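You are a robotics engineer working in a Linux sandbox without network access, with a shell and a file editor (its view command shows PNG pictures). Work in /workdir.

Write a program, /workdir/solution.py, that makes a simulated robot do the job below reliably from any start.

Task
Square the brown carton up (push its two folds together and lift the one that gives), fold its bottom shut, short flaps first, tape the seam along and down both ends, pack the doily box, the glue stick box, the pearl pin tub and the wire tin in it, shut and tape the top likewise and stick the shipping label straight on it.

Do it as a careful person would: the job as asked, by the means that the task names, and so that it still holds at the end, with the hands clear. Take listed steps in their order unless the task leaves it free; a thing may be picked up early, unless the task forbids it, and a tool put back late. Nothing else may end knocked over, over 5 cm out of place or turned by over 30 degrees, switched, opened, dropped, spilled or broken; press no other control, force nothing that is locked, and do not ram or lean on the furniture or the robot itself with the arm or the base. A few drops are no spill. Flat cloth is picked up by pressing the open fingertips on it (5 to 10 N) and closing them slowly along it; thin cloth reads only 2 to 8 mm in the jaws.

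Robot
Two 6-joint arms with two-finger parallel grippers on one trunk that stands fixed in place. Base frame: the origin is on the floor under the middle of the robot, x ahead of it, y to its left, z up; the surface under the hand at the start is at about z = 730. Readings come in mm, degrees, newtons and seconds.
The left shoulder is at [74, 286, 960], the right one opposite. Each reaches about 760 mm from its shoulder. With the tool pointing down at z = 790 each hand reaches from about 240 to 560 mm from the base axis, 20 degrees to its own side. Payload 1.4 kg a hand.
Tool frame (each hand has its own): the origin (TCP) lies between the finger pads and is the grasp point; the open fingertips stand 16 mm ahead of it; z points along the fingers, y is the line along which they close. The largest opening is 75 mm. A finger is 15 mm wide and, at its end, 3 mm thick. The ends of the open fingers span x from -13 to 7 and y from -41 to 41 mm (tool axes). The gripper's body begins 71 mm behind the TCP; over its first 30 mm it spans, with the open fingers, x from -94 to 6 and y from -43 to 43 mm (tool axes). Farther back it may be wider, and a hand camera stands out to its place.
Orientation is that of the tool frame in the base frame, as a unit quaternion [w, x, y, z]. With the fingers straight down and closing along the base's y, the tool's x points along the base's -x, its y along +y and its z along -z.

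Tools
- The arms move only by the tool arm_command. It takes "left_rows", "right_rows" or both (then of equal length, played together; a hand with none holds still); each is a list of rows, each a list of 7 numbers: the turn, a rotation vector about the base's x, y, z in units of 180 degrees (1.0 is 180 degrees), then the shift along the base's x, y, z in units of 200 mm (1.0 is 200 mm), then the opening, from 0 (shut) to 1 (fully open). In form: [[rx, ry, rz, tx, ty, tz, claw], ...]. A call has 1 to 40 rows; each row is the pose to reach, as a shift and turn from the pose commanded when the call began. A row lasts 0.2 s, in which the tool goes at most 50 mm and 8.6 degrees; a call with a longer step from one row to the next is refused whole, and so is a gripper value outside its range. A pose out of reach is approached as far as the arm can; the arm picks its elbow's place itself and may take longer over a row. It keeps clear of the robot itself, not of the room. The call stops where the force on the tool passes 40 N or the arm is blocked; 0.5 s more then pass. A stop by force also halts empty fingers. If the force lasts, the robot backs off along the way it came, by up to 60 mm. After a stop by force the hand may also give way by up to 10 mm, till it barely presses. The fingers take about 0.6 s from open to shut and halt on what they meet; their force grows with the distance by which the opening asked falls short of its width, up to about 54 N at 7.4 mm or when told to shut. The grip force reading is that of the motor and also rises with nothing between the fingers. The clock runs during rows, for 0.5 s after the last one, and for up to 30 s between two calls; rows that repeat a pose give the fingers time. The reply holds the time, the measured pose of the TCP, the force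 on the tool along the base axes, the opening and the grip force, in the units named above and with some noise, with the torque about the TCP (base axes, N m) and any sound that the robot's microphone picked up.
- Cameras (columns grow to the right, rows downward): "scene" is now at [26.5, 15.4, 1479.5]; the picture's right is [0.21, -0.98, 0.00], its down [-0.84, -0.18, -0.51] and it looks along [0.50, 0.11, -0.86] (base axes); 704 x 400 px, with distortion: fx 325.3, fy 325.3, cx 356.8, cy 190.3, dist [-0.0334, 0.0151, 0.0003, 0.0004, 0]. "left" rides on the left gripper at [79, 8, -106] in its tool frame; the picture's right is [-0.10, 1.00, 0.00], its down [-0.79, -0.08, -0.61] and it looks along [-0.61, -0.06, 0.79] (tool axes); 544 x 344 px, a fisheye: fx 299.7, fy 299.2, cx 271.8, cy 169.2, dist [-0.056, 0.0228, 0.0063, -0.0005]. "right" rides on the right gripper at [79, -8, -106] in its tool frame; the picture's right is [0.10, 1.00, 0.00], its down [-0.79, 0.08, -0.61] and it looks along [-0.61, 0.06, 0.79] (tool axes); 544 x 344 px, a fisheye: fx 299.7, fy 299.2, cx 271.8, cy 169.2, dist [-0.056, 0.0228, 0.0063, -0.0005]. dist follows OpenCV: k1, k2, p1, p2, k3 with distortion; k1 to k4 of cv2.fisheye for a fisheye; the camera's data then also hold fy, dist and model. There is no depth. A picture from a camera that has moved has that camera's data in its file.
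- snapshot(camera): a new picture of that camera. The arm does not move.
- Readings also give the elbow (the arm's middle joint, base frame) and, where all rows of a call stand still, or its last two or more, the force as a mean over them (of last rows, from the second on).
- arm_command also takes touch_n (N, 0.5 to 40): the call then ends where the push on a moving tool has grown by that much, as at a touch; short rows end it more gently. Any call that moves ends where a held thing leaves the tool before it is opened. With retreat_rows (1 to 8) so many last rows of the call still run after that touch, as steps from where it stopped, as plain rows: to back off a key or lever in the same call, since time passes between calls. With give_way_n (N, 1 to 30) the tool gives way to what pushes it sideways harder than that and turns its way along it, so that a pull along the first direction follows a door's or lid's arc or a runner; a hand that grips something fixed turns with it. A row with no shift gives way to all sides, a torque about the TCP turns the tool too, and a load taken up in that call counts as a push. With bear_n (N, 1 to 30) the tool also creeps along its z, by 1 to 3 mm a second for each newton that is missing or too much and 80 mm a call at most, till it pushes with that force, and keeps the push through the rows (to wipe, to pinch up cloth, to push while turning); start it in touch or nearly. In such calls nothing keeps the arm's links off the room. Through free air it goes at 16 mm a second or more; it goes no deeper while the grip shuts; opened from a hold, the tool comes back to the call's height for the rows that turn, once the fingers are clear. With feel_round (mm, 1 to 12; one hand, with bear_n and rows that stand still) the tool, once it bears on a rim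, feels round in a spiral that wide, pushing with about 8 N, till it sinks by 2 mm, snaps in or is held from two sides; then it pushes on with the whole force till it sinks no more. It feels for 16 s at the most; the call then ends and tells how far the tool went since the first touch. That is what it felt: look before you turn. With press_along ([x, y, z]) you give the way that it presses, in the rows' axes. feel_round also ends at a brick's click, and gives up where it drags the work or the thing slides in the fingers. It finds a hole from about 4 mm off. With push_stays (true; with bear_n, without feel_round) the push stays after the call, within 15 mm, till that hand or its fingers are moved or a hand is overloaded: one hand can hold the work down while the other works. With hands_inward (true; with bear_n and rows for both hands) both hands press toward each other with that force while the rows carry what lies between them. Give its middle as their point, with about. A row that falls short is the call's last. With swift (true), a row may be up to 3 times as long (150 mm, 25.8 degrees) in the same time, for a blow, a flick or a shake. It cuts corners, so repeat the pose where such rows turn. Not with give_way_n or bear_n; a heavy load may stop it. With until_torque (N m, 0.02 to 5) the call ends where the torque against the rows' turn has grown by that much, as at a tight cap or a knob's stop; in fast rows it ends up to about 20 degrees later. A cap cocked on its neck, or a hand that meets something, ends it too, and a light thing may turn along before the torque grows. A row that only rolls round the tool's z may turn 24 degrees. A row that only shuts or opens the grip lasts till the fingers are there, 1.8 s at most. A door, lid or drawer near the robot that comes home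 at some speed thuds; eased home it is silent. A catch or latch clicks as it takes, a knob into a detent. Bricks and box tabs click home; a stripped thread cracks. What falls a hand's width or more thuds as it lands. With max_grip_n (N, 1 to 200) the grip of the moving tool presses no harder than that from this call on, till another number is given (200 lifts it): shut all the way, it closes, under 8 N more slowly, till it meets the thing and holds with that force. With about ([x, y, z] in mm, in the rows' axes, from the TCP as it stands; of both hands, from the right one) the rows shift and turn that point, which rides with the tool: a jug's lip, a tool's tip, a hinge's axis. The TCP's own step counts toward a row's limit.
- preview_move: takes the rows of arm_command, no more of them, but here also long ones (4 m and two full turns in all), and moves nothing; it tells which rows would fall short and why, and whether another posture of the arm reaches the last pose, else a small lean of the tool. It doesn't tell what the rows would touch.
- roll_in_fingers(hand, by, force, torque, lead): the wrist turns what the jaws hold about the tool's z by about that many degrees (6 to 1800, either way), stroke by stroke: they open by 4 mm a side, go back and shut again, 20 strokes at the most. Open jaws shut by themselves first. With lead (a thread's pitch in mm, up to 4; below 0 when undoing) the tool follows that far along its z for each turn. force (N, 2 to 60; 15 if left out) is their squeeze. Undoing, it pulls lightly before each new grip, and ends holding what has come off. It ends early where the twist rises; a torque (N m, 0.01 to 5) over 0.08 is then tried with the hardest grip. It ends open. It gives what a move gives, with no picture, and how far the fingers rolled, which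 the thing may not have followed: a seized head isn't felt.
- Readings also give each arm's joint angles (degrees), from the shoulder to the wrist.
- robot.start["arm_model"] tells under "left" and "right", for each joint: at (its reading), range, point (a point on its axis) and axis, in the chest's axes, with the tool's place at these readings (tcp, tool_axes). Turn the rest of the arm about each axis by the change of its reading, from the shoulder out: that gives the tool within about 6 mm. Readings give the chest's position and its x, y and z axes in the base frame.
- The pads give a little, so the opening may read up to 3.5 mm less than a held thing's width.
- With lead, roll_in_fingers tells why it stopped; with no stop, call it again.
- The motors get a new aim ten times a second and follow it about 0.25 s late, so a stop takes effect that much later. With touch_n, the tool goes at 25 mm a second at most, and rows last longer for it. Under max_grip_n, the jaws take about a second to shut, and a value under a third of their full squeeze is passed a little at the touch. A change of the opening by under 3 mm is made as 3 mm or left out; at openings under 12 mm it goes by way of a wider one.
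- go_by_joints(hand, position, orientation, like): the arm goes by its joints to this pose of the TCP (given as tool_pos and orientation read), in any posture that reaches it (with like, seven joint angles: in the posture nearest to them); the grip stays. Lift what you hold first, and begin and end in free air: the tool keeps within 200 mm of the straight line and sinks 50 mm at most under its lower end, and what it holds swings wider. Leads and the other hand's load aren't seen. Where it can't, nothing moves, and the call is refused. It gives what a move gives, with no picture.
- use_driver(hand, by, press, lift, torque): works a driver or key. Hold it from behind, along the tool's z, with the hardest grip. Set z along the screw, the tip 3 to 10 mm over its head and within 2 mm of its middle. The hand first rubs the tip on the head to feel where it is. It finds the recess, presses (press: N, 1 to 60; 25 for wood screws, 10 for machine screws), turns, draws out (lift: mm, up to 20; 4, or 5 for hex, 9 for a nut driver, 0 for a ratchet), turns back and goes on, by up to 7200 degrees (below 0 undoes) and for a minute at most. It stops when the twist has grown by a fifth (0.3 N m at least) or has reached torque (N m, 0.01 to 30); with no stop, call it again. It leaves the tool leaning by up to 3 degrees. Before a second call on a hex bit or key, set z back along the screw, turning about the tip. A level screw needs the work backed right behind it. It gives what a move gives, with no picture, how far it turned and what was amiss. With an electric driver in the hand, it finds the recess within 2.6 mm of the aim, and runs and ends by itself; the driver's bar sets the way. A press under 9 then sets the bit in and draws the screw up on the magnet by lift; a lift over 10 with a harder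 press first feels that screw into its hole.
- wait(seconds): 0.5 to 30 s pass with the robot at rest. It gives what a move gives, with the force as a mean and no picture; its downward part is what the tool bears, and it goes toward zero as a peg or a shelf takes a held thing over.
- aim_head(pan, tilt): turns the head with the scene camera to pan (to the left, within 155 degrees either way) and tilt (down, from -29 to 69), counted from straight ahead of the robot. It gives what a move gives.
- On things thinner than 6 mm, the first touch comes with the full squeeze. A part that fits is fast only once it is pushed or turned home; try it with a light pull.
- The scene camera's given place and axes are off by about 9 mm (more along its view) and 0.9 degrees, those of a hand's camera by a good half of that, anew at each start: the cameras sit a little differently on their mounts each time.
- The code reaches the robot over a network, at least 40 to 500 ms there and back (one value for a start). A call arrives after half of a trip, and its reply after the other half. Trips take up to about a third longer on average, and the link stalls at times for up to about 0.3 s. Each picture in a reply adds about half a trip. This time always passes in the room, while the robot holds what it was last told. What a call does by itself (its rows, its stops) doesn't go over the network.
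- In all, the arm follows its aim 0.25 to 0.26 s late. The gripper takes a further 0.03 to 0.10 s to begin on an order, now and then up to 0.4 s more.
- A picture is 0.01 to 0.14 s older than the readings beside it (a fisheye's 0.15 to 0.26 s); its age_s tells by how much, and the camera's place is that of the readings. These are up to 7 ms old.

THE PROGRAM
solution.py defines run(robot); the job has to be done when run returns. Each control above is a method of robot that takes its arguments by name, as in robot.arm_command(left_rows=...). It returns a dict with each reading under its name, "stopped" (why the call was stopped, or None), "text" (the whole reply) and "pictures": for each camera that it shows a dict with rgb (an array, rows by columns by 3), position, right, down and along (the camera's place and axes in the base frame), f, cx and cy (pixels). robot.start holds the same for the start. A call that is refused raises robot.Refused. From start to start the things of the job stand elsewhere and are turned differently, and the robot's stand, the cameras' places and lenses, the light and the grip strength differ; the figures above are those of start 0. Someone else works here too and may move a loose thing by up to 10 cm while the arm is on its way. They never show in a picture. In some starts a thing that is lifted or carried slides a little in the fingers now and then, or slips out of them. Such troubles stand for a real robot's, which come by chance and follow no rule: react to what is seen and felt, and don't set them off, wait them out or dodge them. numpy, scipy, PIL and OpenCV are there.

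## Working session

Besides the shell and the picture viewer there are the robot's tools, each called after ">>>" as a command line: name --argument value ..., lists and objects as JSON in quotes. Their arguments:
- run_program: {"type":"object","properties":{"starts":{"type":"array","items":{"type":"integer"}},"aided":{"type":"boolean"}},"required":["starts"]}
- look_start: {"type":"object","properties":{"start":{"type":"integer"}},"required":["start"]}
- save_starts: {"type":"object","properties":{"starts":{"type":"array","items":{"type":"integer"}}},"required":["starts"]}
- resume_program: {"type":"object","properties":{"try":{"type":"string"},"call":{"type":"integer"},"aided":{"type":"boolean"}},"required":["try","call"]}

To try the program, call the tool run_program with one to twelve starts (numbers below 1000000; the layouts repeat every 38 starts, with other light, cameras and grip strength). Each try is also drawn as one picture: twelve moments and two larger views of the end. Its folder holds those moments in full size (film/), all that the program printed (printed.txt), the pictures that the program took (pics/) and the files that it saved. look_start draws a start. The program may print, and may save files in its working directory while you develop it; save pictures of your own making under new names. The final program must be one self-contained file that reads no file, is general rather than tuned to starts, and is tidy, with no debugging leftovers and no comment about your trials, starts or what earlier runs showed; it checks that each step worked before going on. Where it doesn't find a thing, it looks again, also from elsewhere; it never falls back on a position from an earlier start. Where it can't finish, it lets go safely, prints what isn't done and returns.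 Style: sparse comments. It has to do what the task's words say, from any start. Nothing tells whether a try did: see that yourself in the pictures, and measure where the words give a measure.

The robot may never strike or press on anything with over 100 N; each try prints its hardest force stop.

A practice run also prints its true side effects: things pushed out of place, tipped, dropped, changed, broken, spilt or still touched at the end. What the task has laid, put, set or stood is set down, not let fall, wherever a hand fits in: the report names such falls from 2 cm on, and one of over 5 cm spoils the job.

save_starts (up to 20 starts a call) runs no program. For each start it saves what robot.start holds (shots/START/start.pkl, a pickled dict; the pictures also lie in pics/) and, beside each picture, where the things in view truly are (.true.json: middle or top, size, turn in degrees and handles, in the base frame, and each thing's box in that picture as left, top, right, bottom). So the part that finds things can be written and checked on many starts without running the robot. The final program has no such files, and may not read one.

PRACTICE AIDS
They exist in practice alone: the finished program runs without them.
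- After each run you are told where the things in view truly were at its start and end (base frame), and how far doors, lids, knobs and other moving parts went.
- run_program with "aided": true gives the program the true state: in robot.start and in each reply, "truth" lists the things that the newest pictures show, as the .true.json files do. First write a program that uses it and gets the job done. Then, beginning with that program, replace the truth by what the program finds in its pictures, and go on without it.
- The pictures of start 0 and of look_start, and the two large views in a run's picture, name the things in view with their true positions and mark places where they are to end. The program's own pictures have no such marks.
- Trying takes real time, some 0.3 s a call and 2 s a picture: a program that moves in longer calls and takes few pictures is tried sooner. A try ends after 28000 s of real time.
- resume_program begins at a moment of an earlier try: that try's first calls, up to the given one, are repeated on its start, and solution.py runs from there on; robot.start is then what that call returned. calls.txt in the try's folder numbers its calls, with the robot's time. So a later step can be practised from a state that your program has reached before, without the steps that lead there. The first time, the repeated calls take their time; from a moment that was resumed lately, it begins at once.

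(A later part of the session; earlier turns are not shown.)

```bash
cd /workdir/dev; cat pack.py main.py
```

```text
from tape import *

HAND_FOR = {DOILIES: 'left', GLUE: 'left', TUB: 'right', TIN: 'right'}
# In the carton: the middle along and across, the height of the bed, and the hand's pitch and roll.
BED = {GLUE: (-22, 37, FLOOR, -3, 18), DOILIES: (-30, -20, FLOOR, -3, -8),
       TIN: (-62, -16, FLOOR + 32, -4, -3), TUB: (-4, -16, FLOOR + 32, -2, -3)}
OFF_CENTRE = {GLUE: (17, 6, -5), DOILIES: (25,), TUB: (0,), TIN: (0,)}
GRIP_HEIGHT = {GLUE: 23, DOILIES: 30, TUB: 29, TIN: 24}
UPRIGHT, ANY_PITCH = (-3, 2, 7), (-25, -15, -3, *range(5, 51, 5), 53, 56, 58)


def wide(name):
    return min(75, SIZE[name][1] + 22)


def paper_on(view, c, yaw):
    """The largest pale patch on the shut carton's top: its turn against the carton, and its size in labels."""
    top = np.stack(np.meshgrid(np.arange(-96, 97), np.arange(-68, 69), [LOW + 2]), -1)[:, :, 0]
    px = view.cam.project(c + top @ turn(Z, yaw).T).astype(np.float32)
    pale = cv2.remap(view.cam.warmth, px[..., 0], px[..., 1], cv2.INTER_LINEAR) < 0.6
    rims = cv2.findContours(cv2.morphologyEx(pale.astype(np.uint8), cv2.MORPH_OPEN, np.ones((5, 5))), cv2.RETR_EXTERNAL, cv2.CHAIN_APPROX_NONE)[0]
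    if not rims:
        return 0.0, 0.0
    rim = max(rims, key=cv2.contourArea)
    return wrap(cv2.minAreaRect(rim)[2], 90), cv2.contourArea(rim) / (114 * 76)


class Packer(Dragger):
    held = None  # the item in a hand: its name, and its middle and axes in the tool's frame

    def grasps(self, name, c, yaw, pitches, blocks):
        """The hand's poses for taking an item at this place among these prisms, the best first."""
        kin = self.rig.kin[HAND_FOR[name]]
        ahead = bearing(c - kin.base)
        found = []
        for way, pitch in product(ahead + np.arange(-90, 91, 15) if name in ROUND else (yaw, yaw + 180), pitches):
            R = down(way, pitch)
            offsets = (-2, -7, -12, -16) if pitch > 15 else OFF_CENTRE[name]
            for off in offsets:
                p = c + heading(way) * off + Z * max(GRIP_HEIGHT[name], pitch - 31)
                margin = kin.margin(p, R)
                spare = heading(ahead) * (12 if pitch < 50 else 0)  # a stretched arm isn't where it reads
                if margin > 5 and kin.margin(p + Z * 45 + spare, R) > 2:
                    room = min(clearance(p + Z * up, R, wide(name), blocks) for up in (0, 45))
                    if room > 3:
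                        found.append((min(margin, 18) + 2 * min(room, 14) - abs(pitch + 3) / 2 - abs(wrap(way - ahead)) / 30
                                      - (2.5 if pitch > 15 else 1) * (offsets[0] - off), p, R))
                        break
        return [g[1:] for g in sorted(found, key=lambda g: -g[0])]

    def take(self, name, p, R):
        rig, h = self.rig, HAND_FOR[name]
        c, yaw = self.eyes.places[name]
        high = max(170, self.eyes.blocks(POSTER)[:, 6].max() + 20)
        rig.follow({h: [(*rig.eased(h, above(p, high), R), 75), rig.eased(h, above(p, 90), R, 6), (p + Z * 45, R)]}, step=40, spin=8)
        seen, turned = self.eyes.confirm(h, name, np.interp(-R[2, 2], (0.6, 0.9), (0.3, 0.75)))
        T = turn(Z, 0 if name in ROUND else turned - yaw)
        p, R = seen + T @ (p - c), T @ R
        aim = p + rig.lag(h) * [1, 1, 0]
        if not rig.feel(h, [(aim + Z * 35, R, wide(name)), (aim, R, wide(name))], 12, 7):
            rig.settle(h, p, step=4, touch_n=12)
        if rig.pose(h)[0][2] > p[2] + 7:
            raise Upset(f'the hand met something over the {name}')
        rig.grip(h, 0, 7)
        rig.grip(h, 0, 18)
        if not -8 < rig.opening(h) - SIZE[name][1] < 4:
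            raise Upset(f"the {name} isn't in the fingers")
        p, R = rig.pose(h)
        self.eyes.places[name] = seen, bearing(R[:, 1]) - 90
        self.held = name, R.T @ (seen + Z * SIZE[name][2] / 2 - p) * [1, 0, 1], R.T @ turn(Z, self.eyes.places[name][1])
        rig.move(h, p + Z * 25, R, step=12, carrying=True)

    def holding(self, c, yaw):
        """The hand's pose with the held item standing at this place."""
        name, middle, frame_in_hand = self.held
        R = turn(Z, yaw) @ frame_in_hand.T
        return c + Z * SIZE[name][2] / 2 - R @ middle, R

    def headroom(self, goal):
        """The least height at which the held item gets to a pose of the hand, or None."""
        name, middle, frame_in_hand = self.held
        h = HAND_FOR[name]
        blocks = self.eyes.blocks(name)
        base = block(0, 0, *SIZE[name][:2], *[-SIZE[name][2] / 2] * 2) @ frame_in_hand.T + middle
        start = self.rig.aim[h][0] - Z * 25, self.rig.aim[h][1]
        for up in (25, 50, 75, 95):
            way = [(p + Z * up, R) for p, R in (blend(start, goal, t) for t in np.linspace(0, 1, 9))]
            if all(self.rig.kin[h].margin(p, R) > 1 and clearance(p, R, SIZE[name][1], blocks) > 3
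                   and gaps(p + base @ R.T, blocks).min() > 6 for p, R in way[1:]):
                return up
        return None

    def spot(self, room, later):
        """A place (c, yaw, height on the way) for the held item, where it can best be taken from among the later prisms."""
        name = self.held[0]
        kin, blocks = self.rig.kin[HAND_FOR[name]], self.eyes.blocks(name)
        here, spots = self.eyes.places[name][0], []
        for c in GRID[::4, ::4][room[::4, ::4] > SIZE[name][1] / 2 + 10]:
            reach = np.linalg.norm((c - kin.base)[:2])
            for aside in (0, -30, 30, -60, 60) if 230 < reach < 660 else ():
                yaw = bearing(c - kin.base) + aside
                free = room[cells(footprint(prisms(name, c, yaw), 30))].min()
                if free > 8:
                    spots.append((np.linalg.norm(c - here) / 5 + 2 * max(0, reach - 500) + 2 * max(0, 290 - c[0])
                                  + 2 * max(0, 32 - free) + abs(aside) / 4, c, yaw))
        usable = []
        for _, c, yaw in sorted(spots, key=lambda s: s[0])[:800]:
            p, R = self.holding(c, yaw)
            if kin.margin(p, R) > 6 and clearance(p, R, wide(name), blocks) > 5 and (up := self.headroom((p, R))):
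                usable.append((c, yaw, up))
                if self.grasps(name, c, yaw, UPRIGHT, later):
                    return usable[-1]
                if len(usable) > 40:
                    break
        return usable[0] if usable else None

    def set_down(self, c, yaw, up):
        rig, name = self.rig, self.held[0]
        h = HAND_FOR[name]
        p, R = self.holding(c, yaw)
        rig.follow({h: [(rig.aim[h][0] + Z * (up - 25), rig.aim[h][1]), (p + Z * up, R), (p + Z * 15, R)]}, step=25, carrying=True)
        rig.feel(h, [(p - Z * 3, R)], 6, 9, 4)
        rig.grip(h, wide(name))
        self.held = None
        self.eyes.places[name] = c, yaw
        rig.rise(h, 120)

    def relocate(self, name, avoid, later):
        """Moves an item to bare table outside the prisms to avoid; returns whether it could."""
        eyes = self.eyes
        eyes.survey([name])
        c, yaw = eyes.places[name]
        own = gaps(GRID, prisms(name, c, yaw)) < 32
        room = room_in((eyes.bare | own & eyes.extent) & (gaps(GRID, np.vstack([avoid, eyes.blocks(name)])) > 10))
        ways = self.grasps(name, c, yaw, ANY_PITCH, eyes.blocks(name))
        if not ways:
            return False
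        self.take(name, *ways[0])
        spot = self.spot(room, later)
        self.set_down(*spot or (*eyes.places[name], 25))
        self.home(HAND_FOR[name])
        return spot is not None

    def draw_out(self, name):
        """Draws an item that can't be picked up well to where it can; returns whether it could."""
        blocks = self.eyes.blocks(name)
        c, yaw = self.eyes.places[name]
        u, v = (axis * np.sign(axis[0]) * (side / 2 - 12) for axis, side in zip(axes(yaw), SIZE[name]))
        for pitches, off in product((UPRIGHT, ANY_PITCH[::2]), (0 * Z, u, -u, u + v)):
            if plan := self.drag_plan(name, c + off + Z * SIZE[name][2],
                                      lambda *at: self.grasps(name, *at, pitches, blocks), blocks):
                self.drag(name, *plan)
                self.home()
                return True
        return False

    def stow(self, c, yaw, check):
        """Lowers the held item into the open carton."""
        rig = self.rig
        name, middle, frame_in_hand = self.held
        h = HAND_FOR[name]
        u, v = axes(yaw)
        along, across, bed, pitch, roll = BED[name]
        R = turn(u, roll) @ down(yaw, pitch)
        along += OFF_CENTRE[name][0] - np.clip(-np.dot(frame_in_hand[:, 0], middle), min(OFF_CENTRE[name]), OFF_CENTRE[name][0])
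        low = np.abs((R @ frame_in_hand)[2]) @ vec(*SIZE[name]) / 2
        p = c + u * along + v * across + Z * (bed + low) - R @ middle

        def over(height):
            aside = v * across * np.interp(height, (0, 20, 130), (0, -0.1, -0.9))
            lean = turn(u, roll * np.interp(height, (35, 130), (1, 0)))
            return rig.eased(h, p + Z * height + aside, lean @ down(yaw, pitch * np.interp(height, (45, 100), (1, 0))), 6)

        top = 190 - bed
        rig.follow({h: [rig.eased(h, rig.aim[h][0] * [1, 1, 0] + Z * (p[2] + top + 10), rig.aim[h][1]), over(top)]}, carrying=True)
        check()
        rig.follow({h: [over(height) for height in (150, 130, 100, 70, 45)]}, step=14, carrying=True)
        p = p + rig.lag(h) * [0.7, 0.7, 0]
        rig.feel(h, [over(height) for height in (25, 12, -4)], 8, 16)
        if rig.pose(h)[0][2] > p[2] + 14:
            rig.follow({h: [over(height) for height in (45, 70, 100, 130, top)]}, step=20, carrying=True)
            raise Upset(f'the {name} caught on something in the carton')
        rig.grip(h, SIZE[name][1] + 8)
        self.held = None
        rig.follow({h: [over(height) for height in (20, 45, 70, 100, 130, top)]}, step=20)

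    def packed(self, name, c, yaw):
        """Whether the hand's camera shows the item in the carton; if so, it is struck off the things on the table."""
        rig, h = self.rig, HAND_FOR[name]
        rig.move(h, *rig.eased(h, c + Z * 215 - heading(yaw) * 40, down(yaw), 6), 75, step=40)
        view = self.eyes.view(h)
        self.home(h)
        inside = c + block(0, 0, LENGTH, WIDTH, FLOOR, SHORT_HEIGHT) @ turn(Z, yaw).T
        colour, pts = PARTS[name][0]
        if view.inside(colour, inside)[0] > 0.15 * view.inside(colour, c + pts)[2]:
            del self.eyes.places[name]
        return name not in self.eyes.places


class Labeller(Hands):
    def pinch(self, centre, way, pitch):
        """The left hand's pose, jaws above each other, on the near end of a label that points this way."""
        u, v = axes(way)
        R = down(way + 40, pitch) @ turn(Z, 90)
        return centre - u * 44 - v * 15 - R[:, 2] * 13, R

    def take_label(self):
        """Returns the hand's pitch, and its pose in the label's frame."""
        rig, eyes = self.rig, self.eyes
        c, yaw = eyes.places[LABEL]
        pitch = max(range(64, 50, -3), key=lambda pitch: min(rig.kin['left'].margin(*self.pinch(c + Z * 75, yaw + 90, pitch)), 8))
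        p, R = self.pinch(c + Z * 75, yaw + 90, pitch)
        ahead = heading(yaw + 130)
        rig.follow({'left': [(*rig.eased('left', p - ahead * 70 + Z * 90, R), 50), (p - ahead * 50 + Z * 20, R)]}, step=40, spin=8)
        c, yaw = eyes.confirm('left', LABEL, 0.4)
        p, R = self.pinch(c + Z * 75, yaw + 90, pitch)
        rig.move('left', p - ahead * 25 + Z * 5, R, 26, step=8)
        rig.move('left', p + rig.lag('left'), step=5, touch_n=10)
        rig.grip('left', 0)
        u, T = heading(yaw + 90), turn(Z, yaw + 90)
        p, R = rig.pose('left')
        hold = T.T @ (p - c - Z * 75) * [1, 1, 0] + Z * 13 * math.cos(math.radians(pitch)), T.T @ R
        rig.follow({'left': [(p + Z * up - u * back, R) for up, back in ((8, 20), (28, 60), (110, 70))]}, step=8)
        return hold

    def lay_label(self, c, yaw, hold):
        """Lays the held label on the carton's top, far end first, and pins it with the right hand."""
        rig = self.rig
        u, v = axes(yaw)
        T = turn(Z, yaw)
        middle = c - v * 22 + Z * (LOW + BOARD / 2)
        p, R = middle + T @ hold[0] + Z * 7 - u * 10 - v * 4, T @ hold[1]
        upright_hand = down(yaw + 90, 12, 12)

        def finger(along, across, up, force=0):
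            tip = middle + u * along + v * across + Z * up
            return *self.press('right', tip - upright_hand[:, 2] * 16, upright_hand, -Z * force, tip), 0

        rig.follow({'left': [rig.eased('left', p + Z * 125 + u * 20, R, 6), (p + Z * 80 + u * 20, R)]}, step=25)
        rig.follow({'left': [(p + Z * up + u * ahead, R) for up, ahead in ((60, 14), (40, 8), (20, 2), (2, 0))]}, step=8)
        rig.follow({'right': [finger(60, -20, 110), finger(28, 0, 25)]}, step=40)
        rig.move('right', *finger(28, 0, 4, 5), step=6)
        self.bear('right', 8)
        back = -heading(yaw + 40)
        rig.follow({'left': [(p + Z * 5, R, 12)] * 2})
        rig.follow({'left': [(p + back * away + Z * up, R) for away, up in ((15, 6), (40, 8), (70, 50))]}, step=6)

        def holder(up, force=0):
            R, tip = down(yaw, 32, -40), middle - u * 80 + v * 75 + Z * up
            return *self.press('left', tip - R[:, 2] * 16, R, -Z * force, tip), 0

        rig.follow({'left': [(p + back * 60 + v * 90 + Z * 90, R), holder(70), holder(15)]})
        rig.move('left', *holder(6, 12), step=6)
        self.bear('left', 12)
        level = np.dot(rig.pose('right')[0] + upright_hand[:, 2] * 16 - middle, Z)
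        path = []
        for across in (0, -15, 15, -30, 30):
            for along in (52, -52):
                path += [finger(0, across, level + 8), finger(0, across, level, 5), finger(along, across, level, 5),
                         finger(along, across, level + 8)]
        rig.follow({'right': [finger(28, 0, level + 8), *path, finger(0, 0, 50)]}, step=14)
        rig.follow({'left': [holder(40)]})
from pack import *


class Job(Folder, Taper, Packer, Labeller):
    def __init__(self, rig):
        super().__init__(rig, Eyes(rig))
        self.carton = None  # its place and skew when last seen
        self.gun_home = self.gun_park = None
        self.gathered = set()

    def attempt(self, step, *args, times=7):
        """Runs a step again, from a fresh look, as often as it is upset."""
        for _ in range(times):
            try:
                return step(*args)
            except Upset as upset:
                reason = str(upset)
                self.withdraw()
        raise Stuck(reason)

    def withdraw(self):
        """Puts down what is held, frees the fingers and brings both hands home."""
        rig = self.rig
        for _ in range(3):
            try:
                rig.wait(1.5)
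                if self.held and rig.opening(HAND_FOR[self.held[0]]) > SIZE[self.held[0]][1] - 8:
                    h, (c, way) = HAND_FOR[self.held[0]], self.eyes.places[self.held[0]]
                    p, R = self.holding(c, way)
                    rig.follow({h: [rig.eased(h, p + Z * max(25, rig.aim[h][0][2] - p[2]), R), (p + Z * 25, R)]})
                    self.set_down(c, way, 25)
                self.held = None
                if self.hold and rig.opening('right') > 10:
                    rig.rise('right', 80)
                    self.park_gun()
                self.hold_gun(None)
                rig.follow({h: [(*rig.pose(h), min(75, rig.opening(h) + 12))] * 2 for h in HANDS}, max_grip_n=200)
                rig.follow({h: [rig.eased(h, p + (Z * 30 - R[:, 2] * 25) * share, R, 6) if p[2] < 990 else (p, R) for share in (0.3, 1)]
                            for h in HANDS for p, R in [rig.aim[h]]}, step=12)
                return self.home()
            except Upset:
                continue

    def fitted(self, shape, view, loose=()):
        """A shape of the carton fitted to the picture, near its last place or else wherever there is card."""
        eyes = self.eyes
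        found = eyes.carton(shape, [self.carton], loose, view)
        if found[4] < 0.6:
            c, yaw, skew = self.carton
            middle = corners(shape(*self.carton, *[loose][:len(loose) > 0])).mean(0)
            blobs = [at for at, _ in view.blobs('card', middle[2] - TABLE, 1500) if eyes.on_table(at)]
            for at in blobs:
                guesses = [(c + (at - middle) * [1, 1, 0], yaw + more, skew) for more in (-30, 0, 30)]
                guesses += [(c, yaw, other) for other in (2, 30, 80) if shape is lying]
                found = max(found, eyes.carton(shape, guesses, loose, view), key=lambda fit: fit[4])
        return found

    def see(self, shape, loose=()):
        """Looks whether the carton has this shape, and keeps its place if so."""
        found = self.fitted(shape, self.eyes.look(), loose)
        if found[4] < 0.45:
            return None
        self.carton = found[:3]
        return found

    def standing(self, level, flaps, goal=None):
        """Where the upright carton is; it is brought to the goal first if it stands far from that."""
        for _ in range(3):
            found = self.see(lambda c, yaw, skew, flaps: upright(c, yaw, skew, level, flaps), flaps)
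            if not found:
                raise Stuck("the carton doesn't stand as it should")
            c, yaw, skew = self.carton
            self.eyes.places[CARTON] = c, yaw
            if goal is None or (apart((c, yaw), (goal, YAW)) < (vec(15, 6) if goal is FINISH else vec(26, 9))).all():
                return found
            self.slide(c, yaw, goal, level - 40, lambda: self.eyes.expect(lambda *at: upright(*at, level, flaps), c, yaw, skew))
            self.carton = goal, YAW, skew
            self.home()
        raise Upset("the carton can't be brought to its place")

    def at_packing(self, name):
        """The prisms that will stand about when this item is packed."""
        gone = list(BED)[:list(BED).index(name) + 1]
        gun = prisms(GUN, *self.gun_park or self.gun_home)
        return np.vstack([self.eyes.blocks(*gone, GUN, FLAT, CARTON), gun, prisms(CARTON, PACKING, YAW)])

    def make_way(self, zone, gather=False):
        """Moves the items out of the zone; with gather, also those that couldn't be taken from straight above."""
        eyes = self.eyes
        items = [name for name in SIZE if name in eyes.places]
        eyes.survey(items)
        for last in (False, True):
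            for name in sorted(items, key=lambda name: eyes.places[name][0][0]):
                inside = gaps(footprint(prisms(name, *eyes.places[name])), zone).min() < 10
                if inside or gather and name not in self.gathered and not self.grasps(name, *eyes.places[name], UPRIGHT, self.at_packing(name)):
                    if self.relocate(name, zone, self.at_packing(name)):
                        self.gathered.add(name)
                    elif inside and last:
                        raise (Upset if self.draw_out(name) else Stuck)(f"the {name} can't be moved out of the way")

    def get_ready(self):
        eyes = self.eyes
        self.home()
        eyes.survey([FLAT])
        eyes.calibrate()
        eyes.survey([FLAT, GUN, LABEL, POSTER, *SIZE])
        self.gun_home = eyes.places[GUN]
        self.carton = *eyes.places[FLAT], 2.0

    def squaring_place(self):
        """Near the usual one, with room for the hands beside what must stay where it is."""
        fixed = footprint(self.eyes.blocks(FLAT, *SIZE))
        spots = [(SQUARING[0] + vec(x, y, 0), SQUARING[1] + more) for x in (0, -12, 12) for y in range(0, 121, 10) for more in (0, -6, 6)]
        return max(spots, key=lambda at: 4 * min(gaps(fixed, squaring_zone(*at, 58)).min(), 14) - np.dot(apart(at, SQUARING), (0.3, 1)))

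    def square(self):
        eyes = self.eyes
        for _ in range(5):
            if not self.see(lying):
                raise Stuck("the carton doesn't lie as it should")
            c, yaw, skew = self.carton
            eyes.places[FLAT] = c, yaw
            if skew > 55:
                return
            goal = self.squaring_place()
            way = [prisms(FLAT, c + (goal[0] - c) * t, yaw + (goal[1] - yaw) * t) for t in (0.25, 0.5, 0.75)]
            self.make_way(np.vstack([*way, squaring_zone(*goal, 35), turning_zone()]))
            if (apart((c, yaw), goal) < vec(16, 6)).all():
                self.square_up(c, yaw)
                self.carton = c, yaw, 80.0
            else:
                self.slide_flat(c, yaw, *goal)
                self.carton = *goal, 2.0
            self.home()
        raise Stuck("the carton can't be squared up")

    def stand(self):
        self.eyes.places.pop(FLAT, None)
        if self.see(lying):
            c, yaw, skew = self.carton
            self.stand_up(c, yaw, TALL, BENCH, lambda: self.eyes.expect(lying, c, yaw, skew))
            self.home()
        self.carton = BENCH, YAW, 85.0
        self.standing(TALL, OPEN)

    def shut_flaps(self, level, goal):
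        self.shut(*self.standing(level, OPEN, goal)[:3], level)
        self.home()
        self.carton = *self.carton[:2], 90.0
        self.standing(level, SPRUNG)

    def park(self):
        """Gets the gun to lie, out of the carton's way, so that it can be taken with the grip for taping."""
        eyes = self.eyes
        for _ in range(6):
            gun, lie = eyes.find(GUN), eyes.lies[GUN]
            fixed = eyes.blocks(GUN, *SIZE)
            if self.gun_park and (apart(gun, self.gun_park) < vec(18, 6)).all():
                if lie == GUN:
                    return
                self.take_gun(FLIPPING_GRIP)
                self.flip_gun(gun[1])
                self.lay_gun(self.gun_park)
            elif grips := self.gun_grips(gun, lie, fixed):
                self.gun_park, grip = self.parking(self.gun_park or gun, grips)
                hands = under([gun_grip(gun, grip), gun_grip(self.gun_park, TAPING_GRIP)], 35)
                self.make_way(np.vstack([prisms(GUN, *self.gun_park), prisms(lie, *self.gun_park), hands, turning_zone()]), gather=True)
                self.take_gun(grip)
                self.carry_gun(self.gun_park)
                self.lay_gun(self.gun_park)
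            elif plan := self.drag_plan(GUN, vec(*prisms(lie, *gun)[1, :2], TABLE + 57), lambda *at: self.gun_grips(at, lie, fixed), fixed):
                way = [prisms(lie, gun[0] + plan[-1] * t, gun[1]) for t in np.linspace(0.2, 1, 5)]
                self.make_way(np.vstack([*way, turning_zone()]))
                self.drag(GUN, *plan)
            else:
                break
            self.home()
        raise Stuck("the tape gun can't be got at")

    def park_gun(self):
        p, R = gun_grip(self.gun_park, self.hold)
        self.rig.move('right', *self.rig.eased('right', p + Z * 200, R, 6), carrying=True)
        self.lay_gun(self.gun_park)

    def tape_seam(self, level, goal):
        self.standing(level, SPRUNG)
        self.park()
        c, yaw, _, flaps, _ = self.standing(level, SPRUNG, goal)
        self.take_gun(TAPING_GRIP)
        self.tape(c, yaw, level, flaps)
        self.park_gun()
        self.home()
        if min(self.taped(*self.standing(level, SHUT)[:2], level)) < 0.75:
            raise Upset("the tape doesn't run along the whole seam and down both ends")

    def turn_over(self):
        eyes = self.eyes

        def on_end(*at):
            return upright(*at, TALL, SHUT)

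        for _ in range(10):
            view = eyes.look()
            (c, yaw, skew, _, agreement), shape = max(((self.fitted(shape, view), shape) for shape in (on_end, tipped)),
                                                      key=lambda fit: fit[0][4])
            if agreement < 0.45:
                raise Stuck("the carton doesn't stand as it should")
            self.carton = c, yaw, skew
            if shape is on_end and seam_share(view, c, yaw, TALL) < 0.5:
                return
            check = partial(eyes.expect, shape, c, yaw, skew)
            due, height = (BENCH, 105) if shape is on_end else (HALFWAY, 73)
            if (apart((c, yaw), (due, YAW)) > vec(26, 9)).any():
                self.slide(c, yaw, due, height, check)
            elif shape is on_end:
                self.tip(c, yaw, check)
                due = HALFWAY
            else:
                self.stand_up(c, yaw, LOW, PACKING, check)
                due = PACKING
            self.carton = due, YAW, 90.0
            self.home()
        raise Stuck("the carton can't be turned over")

    def pack(self, name):
        eyes = self.eyes
        for _ in range(6):
            c, yaw, skew = self.standing(LOW, OPEN, PACKING)[:3]
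            if not eyes.note(eyes.look(), name) or gaps(eyes.places[name][0], prisms(CARTON, c, yaw)) < 12:
                if self.packed(name, c, yaw):
                    return
                eyes.find(name)
            if ways := self.grasps(name, *eyes.places[name], UPRIGHT, eyes.blocks(name)):
                self.take(name, *ways[0])
                self.stow(c, yaw, lambda: eyes.expect(lambda *at: upright(*at, LOW, OPEN), c, yaw, skew))
                if self.packed(name, c, yaw):
                    return
            elif not self.relocate(name, prisms(CARTON, c, yaw), eyes.blocks(name)) and not self.draw_out(name):
                break
        raise Stuck(f"the {name} can't be brought into the carton")

    def return_gun(self):
        eyes = self.eyes
        self.park()
        blocks = eyes.blocks(GUN)
        for grip in self.gun_grips(eyes.places[GUN], GUN, blocks):
            if self.gun_fits(self.gun_home, grip, blocks) >= 0:
                self.take_gun(grip)
                self.carry_gun(self.gun_home)
                self.lay_gun(self.gun_home)
                self.home()
                if (apart(eyes.find(GUN), self.gun_home) > vec(25, 12)).any():
                    raise Upset("the tape gun isn't back at its place")
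                return

    def label(self):
        eyes = self.eyes
        for _ in range(4):
            turned, share = paper_on(eyes.look(), *self.standing(LOW, SHUT)[:2])
            trace('label', turned, share)
            if share > 0.3:
                if share < 0.85 or abs(turned) > 8:
                    raise Stuck("the label doesn't lie straight on the carton")
                return
            self.standing(LOW, SHUT, FINISH)
            eyes.find(LABEL)
            hold = self.take_label()
            self.see(lambda *at: upright(*at, LOW, SHUT))
            self.lay_label(self.carton[0], self.carton[1] - 2, hold)
            self.home()
        raise Stuck("the label can't be brought onto the carton")

    def steps(self):
        return [('finding the things', self.get_ready),
                ('squaring the carton up', self.square),
                ('standing the carton up', self.stand),
                ('folding the bottom shut', self.shut_flaps, TALL, BENCH),
                ('getting the tape gun ready', self.park),
                ('taping the bottom', self.tape_seam, TALL, BENCH),
                ('turning the carton over', self.turn_over),
                *((f'packing the {name}', self.pack, name) for name in BED),
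                ('folding the top shut', self.shut_flaps, LOW, FINISH),
                ('taping the top', self.tape_seam, LOW, FINISH),
                ('sticking the label on', self.label),
                ('putting the tape gun back', self.return_gun)]


def run(robot):
    job = Job(Rig(robot))
    steps = job.steps()
    for k, (_, *step) in enumerate(steps):
        try:
            job.attempt(*step)
        except Exception as reason:
            with suppress(Exception):
                job.withdraw()
            print(f'Stopped: {reason}. Not done:', ', '.join(step[0] for step in steps[k:]))
            return
    print('The carton is packed, taped and labelled.')
```

```bash
cd /workdir/dev; cat job.py
```

```text
from eyes import *

SIDE = {'left': -1, 'right': 1}
SQUARING = vec(380, -20, TABLE), -88.0
# Where the carton stands for its bottom, halfway through its turn, for packing and for its top.
BENCH, HALFWAY, PACKING, FINISH = (vec(x, y, TABLE) for x, y in ((405, -56), (436, -30), (355, 0), (436, -52)))
YAW = -45.0
DRAG_JAWS = 24


def fold_poses(c, yaw, gap):
    """Fingertips at the flat carton's two folds."""
    u = heading(yaw)
    return {'left': (c - u * (LENGTH / 2 + 11 + gap), down(yaw + 90, 0, -35)),
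            'right': (c + u * (LENGTH / 2 + WIDTH + 11 + gap), down(yaw + 90, 0, 30))}


def clamp_poses(middle, yaw, swing, gap):
    """Fingertips on the end walls: the hands' poses and the tips' places."""
    u = heading(yaw)
    T = turn(u, swing)
    R = {'left': T @ turn(u, -50) @ down(yaw + 90, 0, -30), 'right': T @ down(yaw, -8)}
    tip = {h: middle + u * SIDE[h] * (LENGTH / 2 + BOARD + gap) for h in HANDS}
    return {h: (tip[h] - R[h] @ corner, R[h], tip[h]) for h, corner in (('left', vec(0, -3, 16)), ('right', vec(7, 0, 16)))}


def under(poses, height):
    """Prisms under those parts of the hands that come lower than this."""
    balls = hand_balls(10)
    return np.array([(x, y, 0, 2 * r, 2 * r, r, 99) for p, R, *_ in poses
                     for (x, y, z), r in zip(p + balls[:, :3] @ R.T, balls[:, 3]) if z - r < TABLE + height + 8]).reshape(-1, 7)


def squaring_zone(c, yaw, height):
    return np.vstack([prisms(FLAT, c, yaw), under([(p + Z * 16, R) for p, R in fold_poses(c, yaw, 24).values()], height)])


def turning_zone():
    v = heading(YAW + 90)
    return np.vstack([prisms(FOOT, c, YAW) for c in (BENCH, HALFWAY + v * 5, HALFWAY - v * 40, PACKING, FINISH)])


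class Hands:
    def __init__(self, rig, eyes):
        self.rig, self.eyes, self.home = rig, eyes, rig.home

    def press(self, h, p, R, force, at=None):
        return self.rig.kin[h].pressing(p, R, force, at)

    def touch_down(self, h, depth=45):
        """Lowers a hand until it touches; returns the TCP's place there."""
        p, R = self.rig.aim[h]
        self.rig.feel(h, [(p - Z * depth, R)], 6, 30, 4)
        return self.rig.pose(h)[0]

    def bear(self, h, force):
        """Raises or lowers a hand that rests on something till it presses about so hard; returns by how much."""
        total = 0.0
        for _ in range(6):
            self.rig.wait(0.5)
            step = float(np.clip((self.rig.force(h)[2] - force) / 3.5, -3, 4))
            if abs(step) < 0.8:
                break
            self.rig.shift(h, Z * step)
            total += step
        return total

    def arrive(self, goals, height=55):
        self.rig.follow({h: [(*self.rig.eased(h, p + Z * height, R), jaws), (p + Z * 25, R), (p, R)]
                         for h, (p, R, jaws) in goals.items()})


class Dragger(Hands):
    def fits(self, h, poses, jaws, blocks):
        """How well a hand can take these poses among these prisms; not at all if below 0."""
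        margin = min(self.rig.kin[h].margin(*pose) for pose in poses) - 4
        if margin < 0:
            return margin
        room = min(clearance(*pose, jaws, blocks) for pose in poses) - 3
        return room if room < 0 else min(margin, 14) + 2 * min(room, 12)

    def drag_plan(self, name, top, good, blocks):
        """The shortest way to draw a thing, with fingertips on this point of it, to a place for which good(c, yaw) holds."""
        eyes = self.eyes
        c, yaw = eyes.places[name]
        body = footprint(prisms(eyes.lies[name], c, yaw), 30)
        tight = min(gaps(body, blocks).min(), 10) - 3
        inside = room_in(eyes.extent)

        def fit(h, R, way):
            return self.fits(h, [(top + by - R[:, 2] * 16, R) for by in way], DRAG_JAWS, blocks)

        postures = [(abs(pitch) + 2 * abs(roll) + abs(way) / 4 + np.linalg.norm(top - self.rig.kin[h].base) / 10, h,
                     down(bearing(top - self.rig.kin[h].base) + way, pitch, roll))
                    for h, way, pitch, roll in product(HANDS, range(-90, 91, 30), (-35, -20, 0, 20, 35, 50, 60), (-25, 0, 25))]
        postures = [(h, R) for _, h, R in sorted(postures, key=lambda k: k[0]) if fit(h, R, (0 * Z, Z * 30)) >= 0]
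        for far, way in product(range(60, 341, 40), range(0, 360, 20)):
            path = np.outer(np.linspace(0, far, far // 30 + 1), heading(way))
            if (inside[cells(top + path[-1])] > 45 and gaps(body + path[:, None], blocks).min() > tight
                    and good(c + path[-1], yaw) and good(c + path[-1] * (1 - 25 / far), yaw)):
                for h, R in postures:
                    if fit(h, R, path[::-1]) >= 0:
                        return h, R, top, path[-1]
        return None

    def drag(self, name, h, R, top, by):
        rig = self.rig
        p = top - R[:, 2] * 16
        rig.follow({h: [(*rig.eased(h, above(p, 200), R), 75), rig.eased(h, above(p, 80), R, 4)]}, step=40, spin=8)
        c = self.eyes.places[name][0]
        p = p + self.eyes.confirm(h, name, 0.4)[0] - c
        rig.move(h, p + Z * 28, R, DRAG_JAWS)
        rig.shift(h, rig.lag(h) * [1, 1, 0])
        p = self.touch_down(h)
        rig.move(h, *self.press(h, p, R, -Z * 10))
        p[2] += self.bear(h, 10)
        pull = unit(by) * 5
        rig.follow({h: [self.press(h, p + by * t, R, pull * share - Z * 10) for t, share in ((0, 1), (0.5, 1), (1, 1), (1, 0))]}, step=10)
        rig.move(h, rig.pose(h)[0] + Z * 10, R)
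        rig.rise(h, 90)


class Folder(Hands):
    snagged = half_shut = False

    def slide_flat(self, c, yaw, goal, goal_yaw):
        rig = self.rig
        R = {h: down((yaw + goal_yaw) / 4 + 45, 0, SIDE[h] * 20) for h in HANDS}
        along = {'left': -45, 'right': 185}
        u, v = axes(yaw)
        across = {h: float(np.clip((300 - (c + u * along[h])[0]) / v[0], 10, 90)) for h in HANDS}

        def spot(h, t):
            u, v = axes(yaw + (goal_yaw - yaw) * t)
            return c + (goal - c) * t + u * along[h] + v * across[h]

        rig.follow({h: [(*rig.eased(h, spot(h, 0) + Z * 150, R[h]), 0), (spot(h, 0) + Z * 48, R[h])] for h in HANDS}, step=40)
        self.eyes.expect(lying, c, yaw, 2, 20)
        z = {h: self.touch_down(h)[2] - TABLE for h in HANDS}
        paths = {h: [] for h in HANDS}
        for t in [0, 0, *np.linspace(0, 1, 14), 1]:
            for h in HANDS:
                way = spot(h, 1) - spot(h, 0)
                drag = 2.5 * min(1, t * 4) * way / max(15, np.linalg.norm(way))
                paths[h].append(self.press(h, spot(h, t) + Z * z[h], R[h], drag - Z * 5))
        rig.follow(paths)
        rig.follow({h: [(rig.pose(h)[0] + Z * dz, R[h]) for dz in (0, 30)] for h in HANDS})

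    def square_up(self, c, yaw):
        """Pushes the folds together, and the one that rises over till the carton stays square."""
        rig = self.rig
        u = heading(yaw)
        R = {h: pose[1] for h, pose in fold_poses(c, yaw, 0).items()}
        jaws = {'left': 0, 'right': 10}

        def beside(h, gap, up):
            return fold_poses(c, yaw, gap)[h][0] + Z * up

        rig.follow({h: [(*rig.eased(h, beside(h, 24, 110), R[h]), jaws[h]), (beside(h, 24, 38), R[h])] for h in HANDS}, step=40)
        self.eyes.expect(lying, c, yaw, 2)
        z = {h: self.touch_down(h)[2] - TABLE for h in HANDS}
        way = ((26, 3, 0, 0), (24, 3, 0, 0), (4, 3, 0, 0), (0, 1, 2, 0), (0, 0, 4, 1.5), (0, 0, 7, 2.5), (0, 0, 9, 2.5))
        rig.follow({h: [self.press(h, beside(h, gap, z[h] + up), R[h], -u * SIDE[h] * push - Z * weight)
                        for gap, up, push, weight in way] for h in HANDS}, step=6)
        a, b = (rig.pose(h)[0] for h in HANDS)
        hinge = b - WIDTH * tilted(u, Z, 2)

        def arc(plan):
            push = [f * tilted(u, Z, 0.6 * (t - 2)) for t, f in plan]
            rig.follow({'left': [self.press('left', a, R['left'], u * np.dot(f, u) - Z * 2.5) for f in push],
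                        'right': [self.press('right', hinge + WIDTH * tilted(u, Z, t), R['right'], -f)
                                  for (t, _), f in zip(plan, push)]})

        arc([(2, 13), (3, 16), (5, 17), (8, 17), (12, 17), (16, 16), (20, 15), (25, 14), (30, 12), (35, 11), (40, 10)])
        if np.dot(rig.pose('right')[0] - rig.pose('left')[0] - (b - a), u) > -15:
            raise Upset("the carton's fold didn't rise")
        arc([(t, np.interp(t, (40, 60, 90), (10, 7, 5))) for t in range(45, 91, 5)])
        hinge += u * np.dot(rig.pose('left')[0] - a, u) + Z * self.bear('right', 6)
        a = rig.pose('left')[0]
        rig.follow({'left': [(a - u * back + Z * up, R['left']) for back, up in ((12, 8), (35, 80), (170, 200))]})
        rig.follow({'right': [self.press('right', hinge + WIDTH * tilted(u, Z, t), R['right'], -Z * 3) for t in range(94, 135, 4)]})
        rig.wait(1)
        rig.follow({'right': [(hinge + WIDTH * tilted(u, Z, t) + 4 * tilted(u, Z, t - 90), R['right']) for t in range(130, 79, -5)]})
        rig.shift('right', Z * 60 + u * 30)

    def stand_up(self, c, yaw, level, goal, check):
        """Lifts the lying carton by its near upper flap and stands it on its far end, with the upper hinges at this level."""
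        rig = self.rig
        start = c + heading(yaw + 90) * (level - HEIGHT / 2)
        end = goal - heading(YAW + 90) * (WIDTH / 2 + BOARD)

        def hold(tilt, slack=0, lift=0, back=0):
            u, v = axes(np.interp(tilt, (30, 85), (yaw, YAW)))
            edge = start + (end - start) * np.interp(tilt, (28, 65), (0, 1)) + Z * lift
            T = turn(u, -tilt)
            p = edge + T @ (-v * (level + 41) + Z * (WIDTH + 1.5 * BOARD) - u * 15)
            z = -T @ tilted(-v, Z, slack)
            R = frame(tilted(z, u, 24 if level == TALL else 44), np.cross(u, z))
            return p - R[:, 2] * back, R

        p, R = hold(0, 30, 0, 75)
        rig.follow({'left': [(p + Z * 60, R, 75), (p, R)]})
        check()
        rig.move('left', *hold(0, 30))
        rig.follow({'left': [(*hold(30 * k, 30 - 30 * k), 75 - 75 * k) for k in np.linspace(0, 1, 9)]}, max_grip_n=30)
        rig.grip('left', 0, 30)
        rig.follow({'left': [hold(t, 0, np.interp(t, (30, 35, 60, 90), (15, 25, 40, 50))) for t in range(30, 91, 5)]},
                   step=20, spin=5, carrying=True)
        self.touch_down('left', 70)
        rig.grip('left', 50)
        rig.shift('left', Z * 55 - heading(YAW) * 30)

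    def fold(self, h, hinge, inward, posture, last, holder, long=False, twist=0.0):
        """Pushes a flap round its hinge with a fingertip; posture(tip, deg) gives the hand's pose for that."""
        rig = self.rig
        lag = 0.0
        held, was = rig.aim[holder], rig.pose(holder)[0]
        for stage in ((-15, -5, 3, 10, 16, 22, 28), (35, 45), (*range(55, last, 12), last)):
            paths = {h: [], holder: []}
            for deg in stage:
                if long:
                    tip = inward * 49 * math.sin(math.radians(deg)) + Z * np.interp(deg, (25, 45, 60, 90), (48, 37, 27, 1))
                else:
                    tip = np.interp(deg, (0, 65, 120), (52, 51, 48)) * tilted(Z, inward, deg)
                strength = np.interp(deg, (-5, 25, 60), (0, 9, 8) if long else (0, 6, 5))
                force = strength * tilted(inward, -Z, min(deg + (0 if long else 15), 90))
                p, R, jaws = posture(hinge + tip - 2 * tilted(inward, -Z, deg), deg)
                paths[h].append((*self.press(h, p + inward * lag * np.interp(deg, (45, 90), (1, 0.3)), R, force), jaws))
                turned = turn(Z, np.interp(deg, (3, 22), (0, twist))) @ held[1]
                paths[holder].append(self.press(holder, held[0], turned, -force * [1, 1, 0], p))
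            rig.follow(paths, step=12)
            lag += np.dot(p - rig.pose(h)[0] + rig.pose(holder)[0] - was, inward)
            trace('fold', h, long, deg, round(lag), rig.pose(holder)[0] - was, rig.force(h))
            if deg < last and lag > 27:
                self.snagged = True
                raise Upset("a flap doesn't give way")

    def crease_right(self, c, yaw, skew, level):
        """Creases the right short flap against its wall, so that it stays down by itself, and takes hold of the near long one."""
        rig = self.rig
        u, v = axes(yaw)
        short = {h: c + Z * (level - BOARD) + u * SIDE[h] * (LENGTH + BOARD) / 2 for h in HANDS}
        R, across = down(yaw + 90, 25, 6), down(yaw, 15)

        def astride_end(inward, up, jaws):
            return short['right'] - u * inward + Z * up - R[:, 2] * 16 - R[:, 1] * jaws / 2, R, jaws

        first = {'right': astride_end(-28, 46, 70), 'left': (short['left'] + 45 * tilted(Z, -u, 6), down(yaw + skew, 20, -6), 70)}
        rig.follow({h: [(*rig.eased(h, p + Z * 70, turned), jaws)] for h, (p, turned, jaws) in first.items()}, step=40)
        self.eyes.expect(lambda *at: upright(*at, level, OPEN), c, yaw, skew)
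        self.arrive({h: first[h] for h in HANDS if h == 'left' or not self.snagged})
        rig.grip('left', 0)
        if self.snagged:  # long flaps that lean inward bar the short one's way
            tips = [c + u * 70 + v * aside + Z * (level + up) for aside, up in ((0, 115), (0, 44), (88, 40), (-88, 40), (0, 44), (0, 115))]
            rig.follow({'right': [(*rig.eased('right', tip - R[:, 2] * 16, R, 6), 0) for tip in tips]}, step=20)
            self.arrive({'right': first['right']}, 70)
        self.fold('right', short['right'], -u, lambda tip, deg: (tip - R[:, 2] * 16 + u * 38, R, 70), 110, 'left', twist=90 - skew)
        rig.follow({'right': [astride_end(36, -32, 50), astride_end(26, -38, 34), astride_end(16, -38, 18)]}, step=6, max_grip_n=200)
        rig.wait(1.5)
        rig.follow({'right': [astride_end(*k) for k in ((26, -38, 36), (38, -28, 56), (44, -8, 70), (44, 25, 70), (30, 95, 70))]}, step=14)
        self.arrive({'right': (c + Z * (level + 45) - v * (WIDTH + BOARD) / 2 + u * 62, across, 70)})
        rig.grip('right', 0)
        rig.grip('left', 40)
        rig.rise('left', 55)

    def shut(self, c, yaw, skew, level):
        """Folds the four upper flaps, whose long hinges are at this level, short flaps first."""
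        rig = self.rig
        u, v = axes(yaw)
        short = c + Z * (level - BOARD) - u * (LENGTH + BOARD) / 2
        if not self.half_shut:
            self.crease_right(c, yaw, skew, level)

        # The left hand straddles the far long flap: one finger folds the short flap, the other will back the carton.
        def astride_side(tip, deg):
            R = down(yaw, np.interp(deg, (30, 80), (35, 12)))
            return tip - R[:, 2] * 16 - R[:, 0] * np.interp(deg, (30, 80), (-8, 4)) + v * 50, R, 62

        self.arrive({'left': astride_side(short - u * 25 + Z * 48, 0)})
        self.fold('left', short, u, astride_side, 92, 'right')
        rig.grip('right', 40)
        rig.rise('right', 60)

        along = float(np.clip(np.dot(rig.pose('left')[0] - c, u), -65, -30))
        near, far = (c + Z * level + v * side * (WIDTH + BOARD) / 2 + u * along for side in (-1, 1))

        def corner(tip, deg):
            R = down(yaw, 0, 45)
            return tip - R[:, 2] * 16 - R[:, 1] * 37.5, R, 75

        rig.move('right', *corner(near - v * 45 + u * 80 + Z * 115, 0))
        self.arrive({'right': corner(near - v * 32 + Z * 48, 0)}, 30)
        self.fold('right', near, v, corner, 90, 'left', long=True)
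        self.half_shut = True
        rig.move('right', *self.press('right', *rig.pose('right'), -Z * 12 + v))
        far = far + v * np.clip(np.dot(rig.pose('left')[0] - far, v) + 29, 0, 25)
        trace('far', np.dot(far - c, v) - (WIDTH + BOARD) / 2)

        def closed(tip, deg):
            R = down(yaw, 40)
            return tip - R[:, 2] * 16 - R[:, 0] * 4 - v * 2, R, 0

        p, held = rig.pose('left')
        rig.follow({'left': [(p, held), (p + Z * 25, down(yaw, 20)), (p + Z * 55, down(yaw, 35)),
                             (far + Z * 105 + v * 10, down(yaw, 45), 62),
                             closed(far + v * 38 + Z * 90, 0), closed(far + v * 34 + Z * 48, 0)]}, step=20)
        self.fold('left', far, -v, closed, 90, 'right', long=True)
        rig.wait(2)
        self.half_shut = self.snagged = False
        rig.follow({'left': [closed(far - v * back + Z * up, 0) for back, up in ((40, 25), (20, 55), (-10, 120))],
                    'right': [corner(near + v * back + Z * up, 0) for back, up in ((40, 25), (20, 55), (-10, 120))]}, step=14)

    def carry(self, way, check):
        """Clamps the end walls between both hands and leads them along a way of (middle, yaw, swing)."""
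        rig = self.rig

        def clamp(at, gap=0.0, push=0.0, up=0.0):
            poses = clamp_poses(at[0] + Z * up, *at[1:], gap)
            return {h: (*self.press(h, p, R, -heading(at[1]) * SIDE[h] * push, tip), 0) for h, (p, R, tip) in poses.items()}

        def go(*poses, **options):
            rig.follow({h: [p[h] for p in poses] for h in HANDS}, **options)

        def clear(at, up):
            return {h: (*rig.eased(h, *pose[:2]), pose[2]) for h, pose in clamp(at, 26, 0, up).items()}

        first, last = way[0], way[-1]
        go(clear(first, 170), step=40)
        check()
        go(clear(first, 70), clamp(first, 18), step=35)
        go(clamp(first, 0, 2.5), clamp(first, 0, 9), step=6)
        go(*(clamp(at, 0, 9) for at in way), step=12, spin=5)
        go(clamp(last, 0, 4), clamp(last), clamp(last, 20), step=8)
        go(clear(last, 70), clear(last, 170), step=35)

    def slide(self, c, yaw, goal, height, check):
        """Pushes the carton over the table, clamped at this height."""
        def swing(at):
            return np.interp(at[0], (300, 400), (12, 35))

        way = [(c + (goal - c) * t + Z * height, yaw + (YAW - yaw) * t) for t in np.linspace(0, 1, 9)]
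        self.carry([(at, way_yaw, swing(at)) for at, way_yaw in way], check)

    def tip(self, c, yaw, check):
        """A quarter turn away from the robot: most of it in the air, the rest over the carton's lower edge."""
        # The axis lies nearer than the centre of mass, so that the weight helps.
        nearer, before = 42, 105
        after, v = WIDTH / 2 + BOARD + nearer, heading(YAW + 90)
        reach, goal = math.hypot(before, after), HALFWAY - v * 20
        start, end = c - heading(yaw + 90) * nearer, goal - v * after * 0.4
        way = [(start + (end - start) * t + Z * np.interp(t, (0, 0.1, 0.5), (before, before + 25, reach + 8)),
                yaw + (YAW - yaw) * t, 70 - 64 * t) for t in np.linspace(0, 1, 11)]
        way += [(goal - v * after * back + Z * up, YAW, 6)
                for back, up in ((0.33, 0.94 * reach), (0.16, 0.85 * reach), (0, after + 4), (0, after - 5))]
        self.carry(way, check)
```

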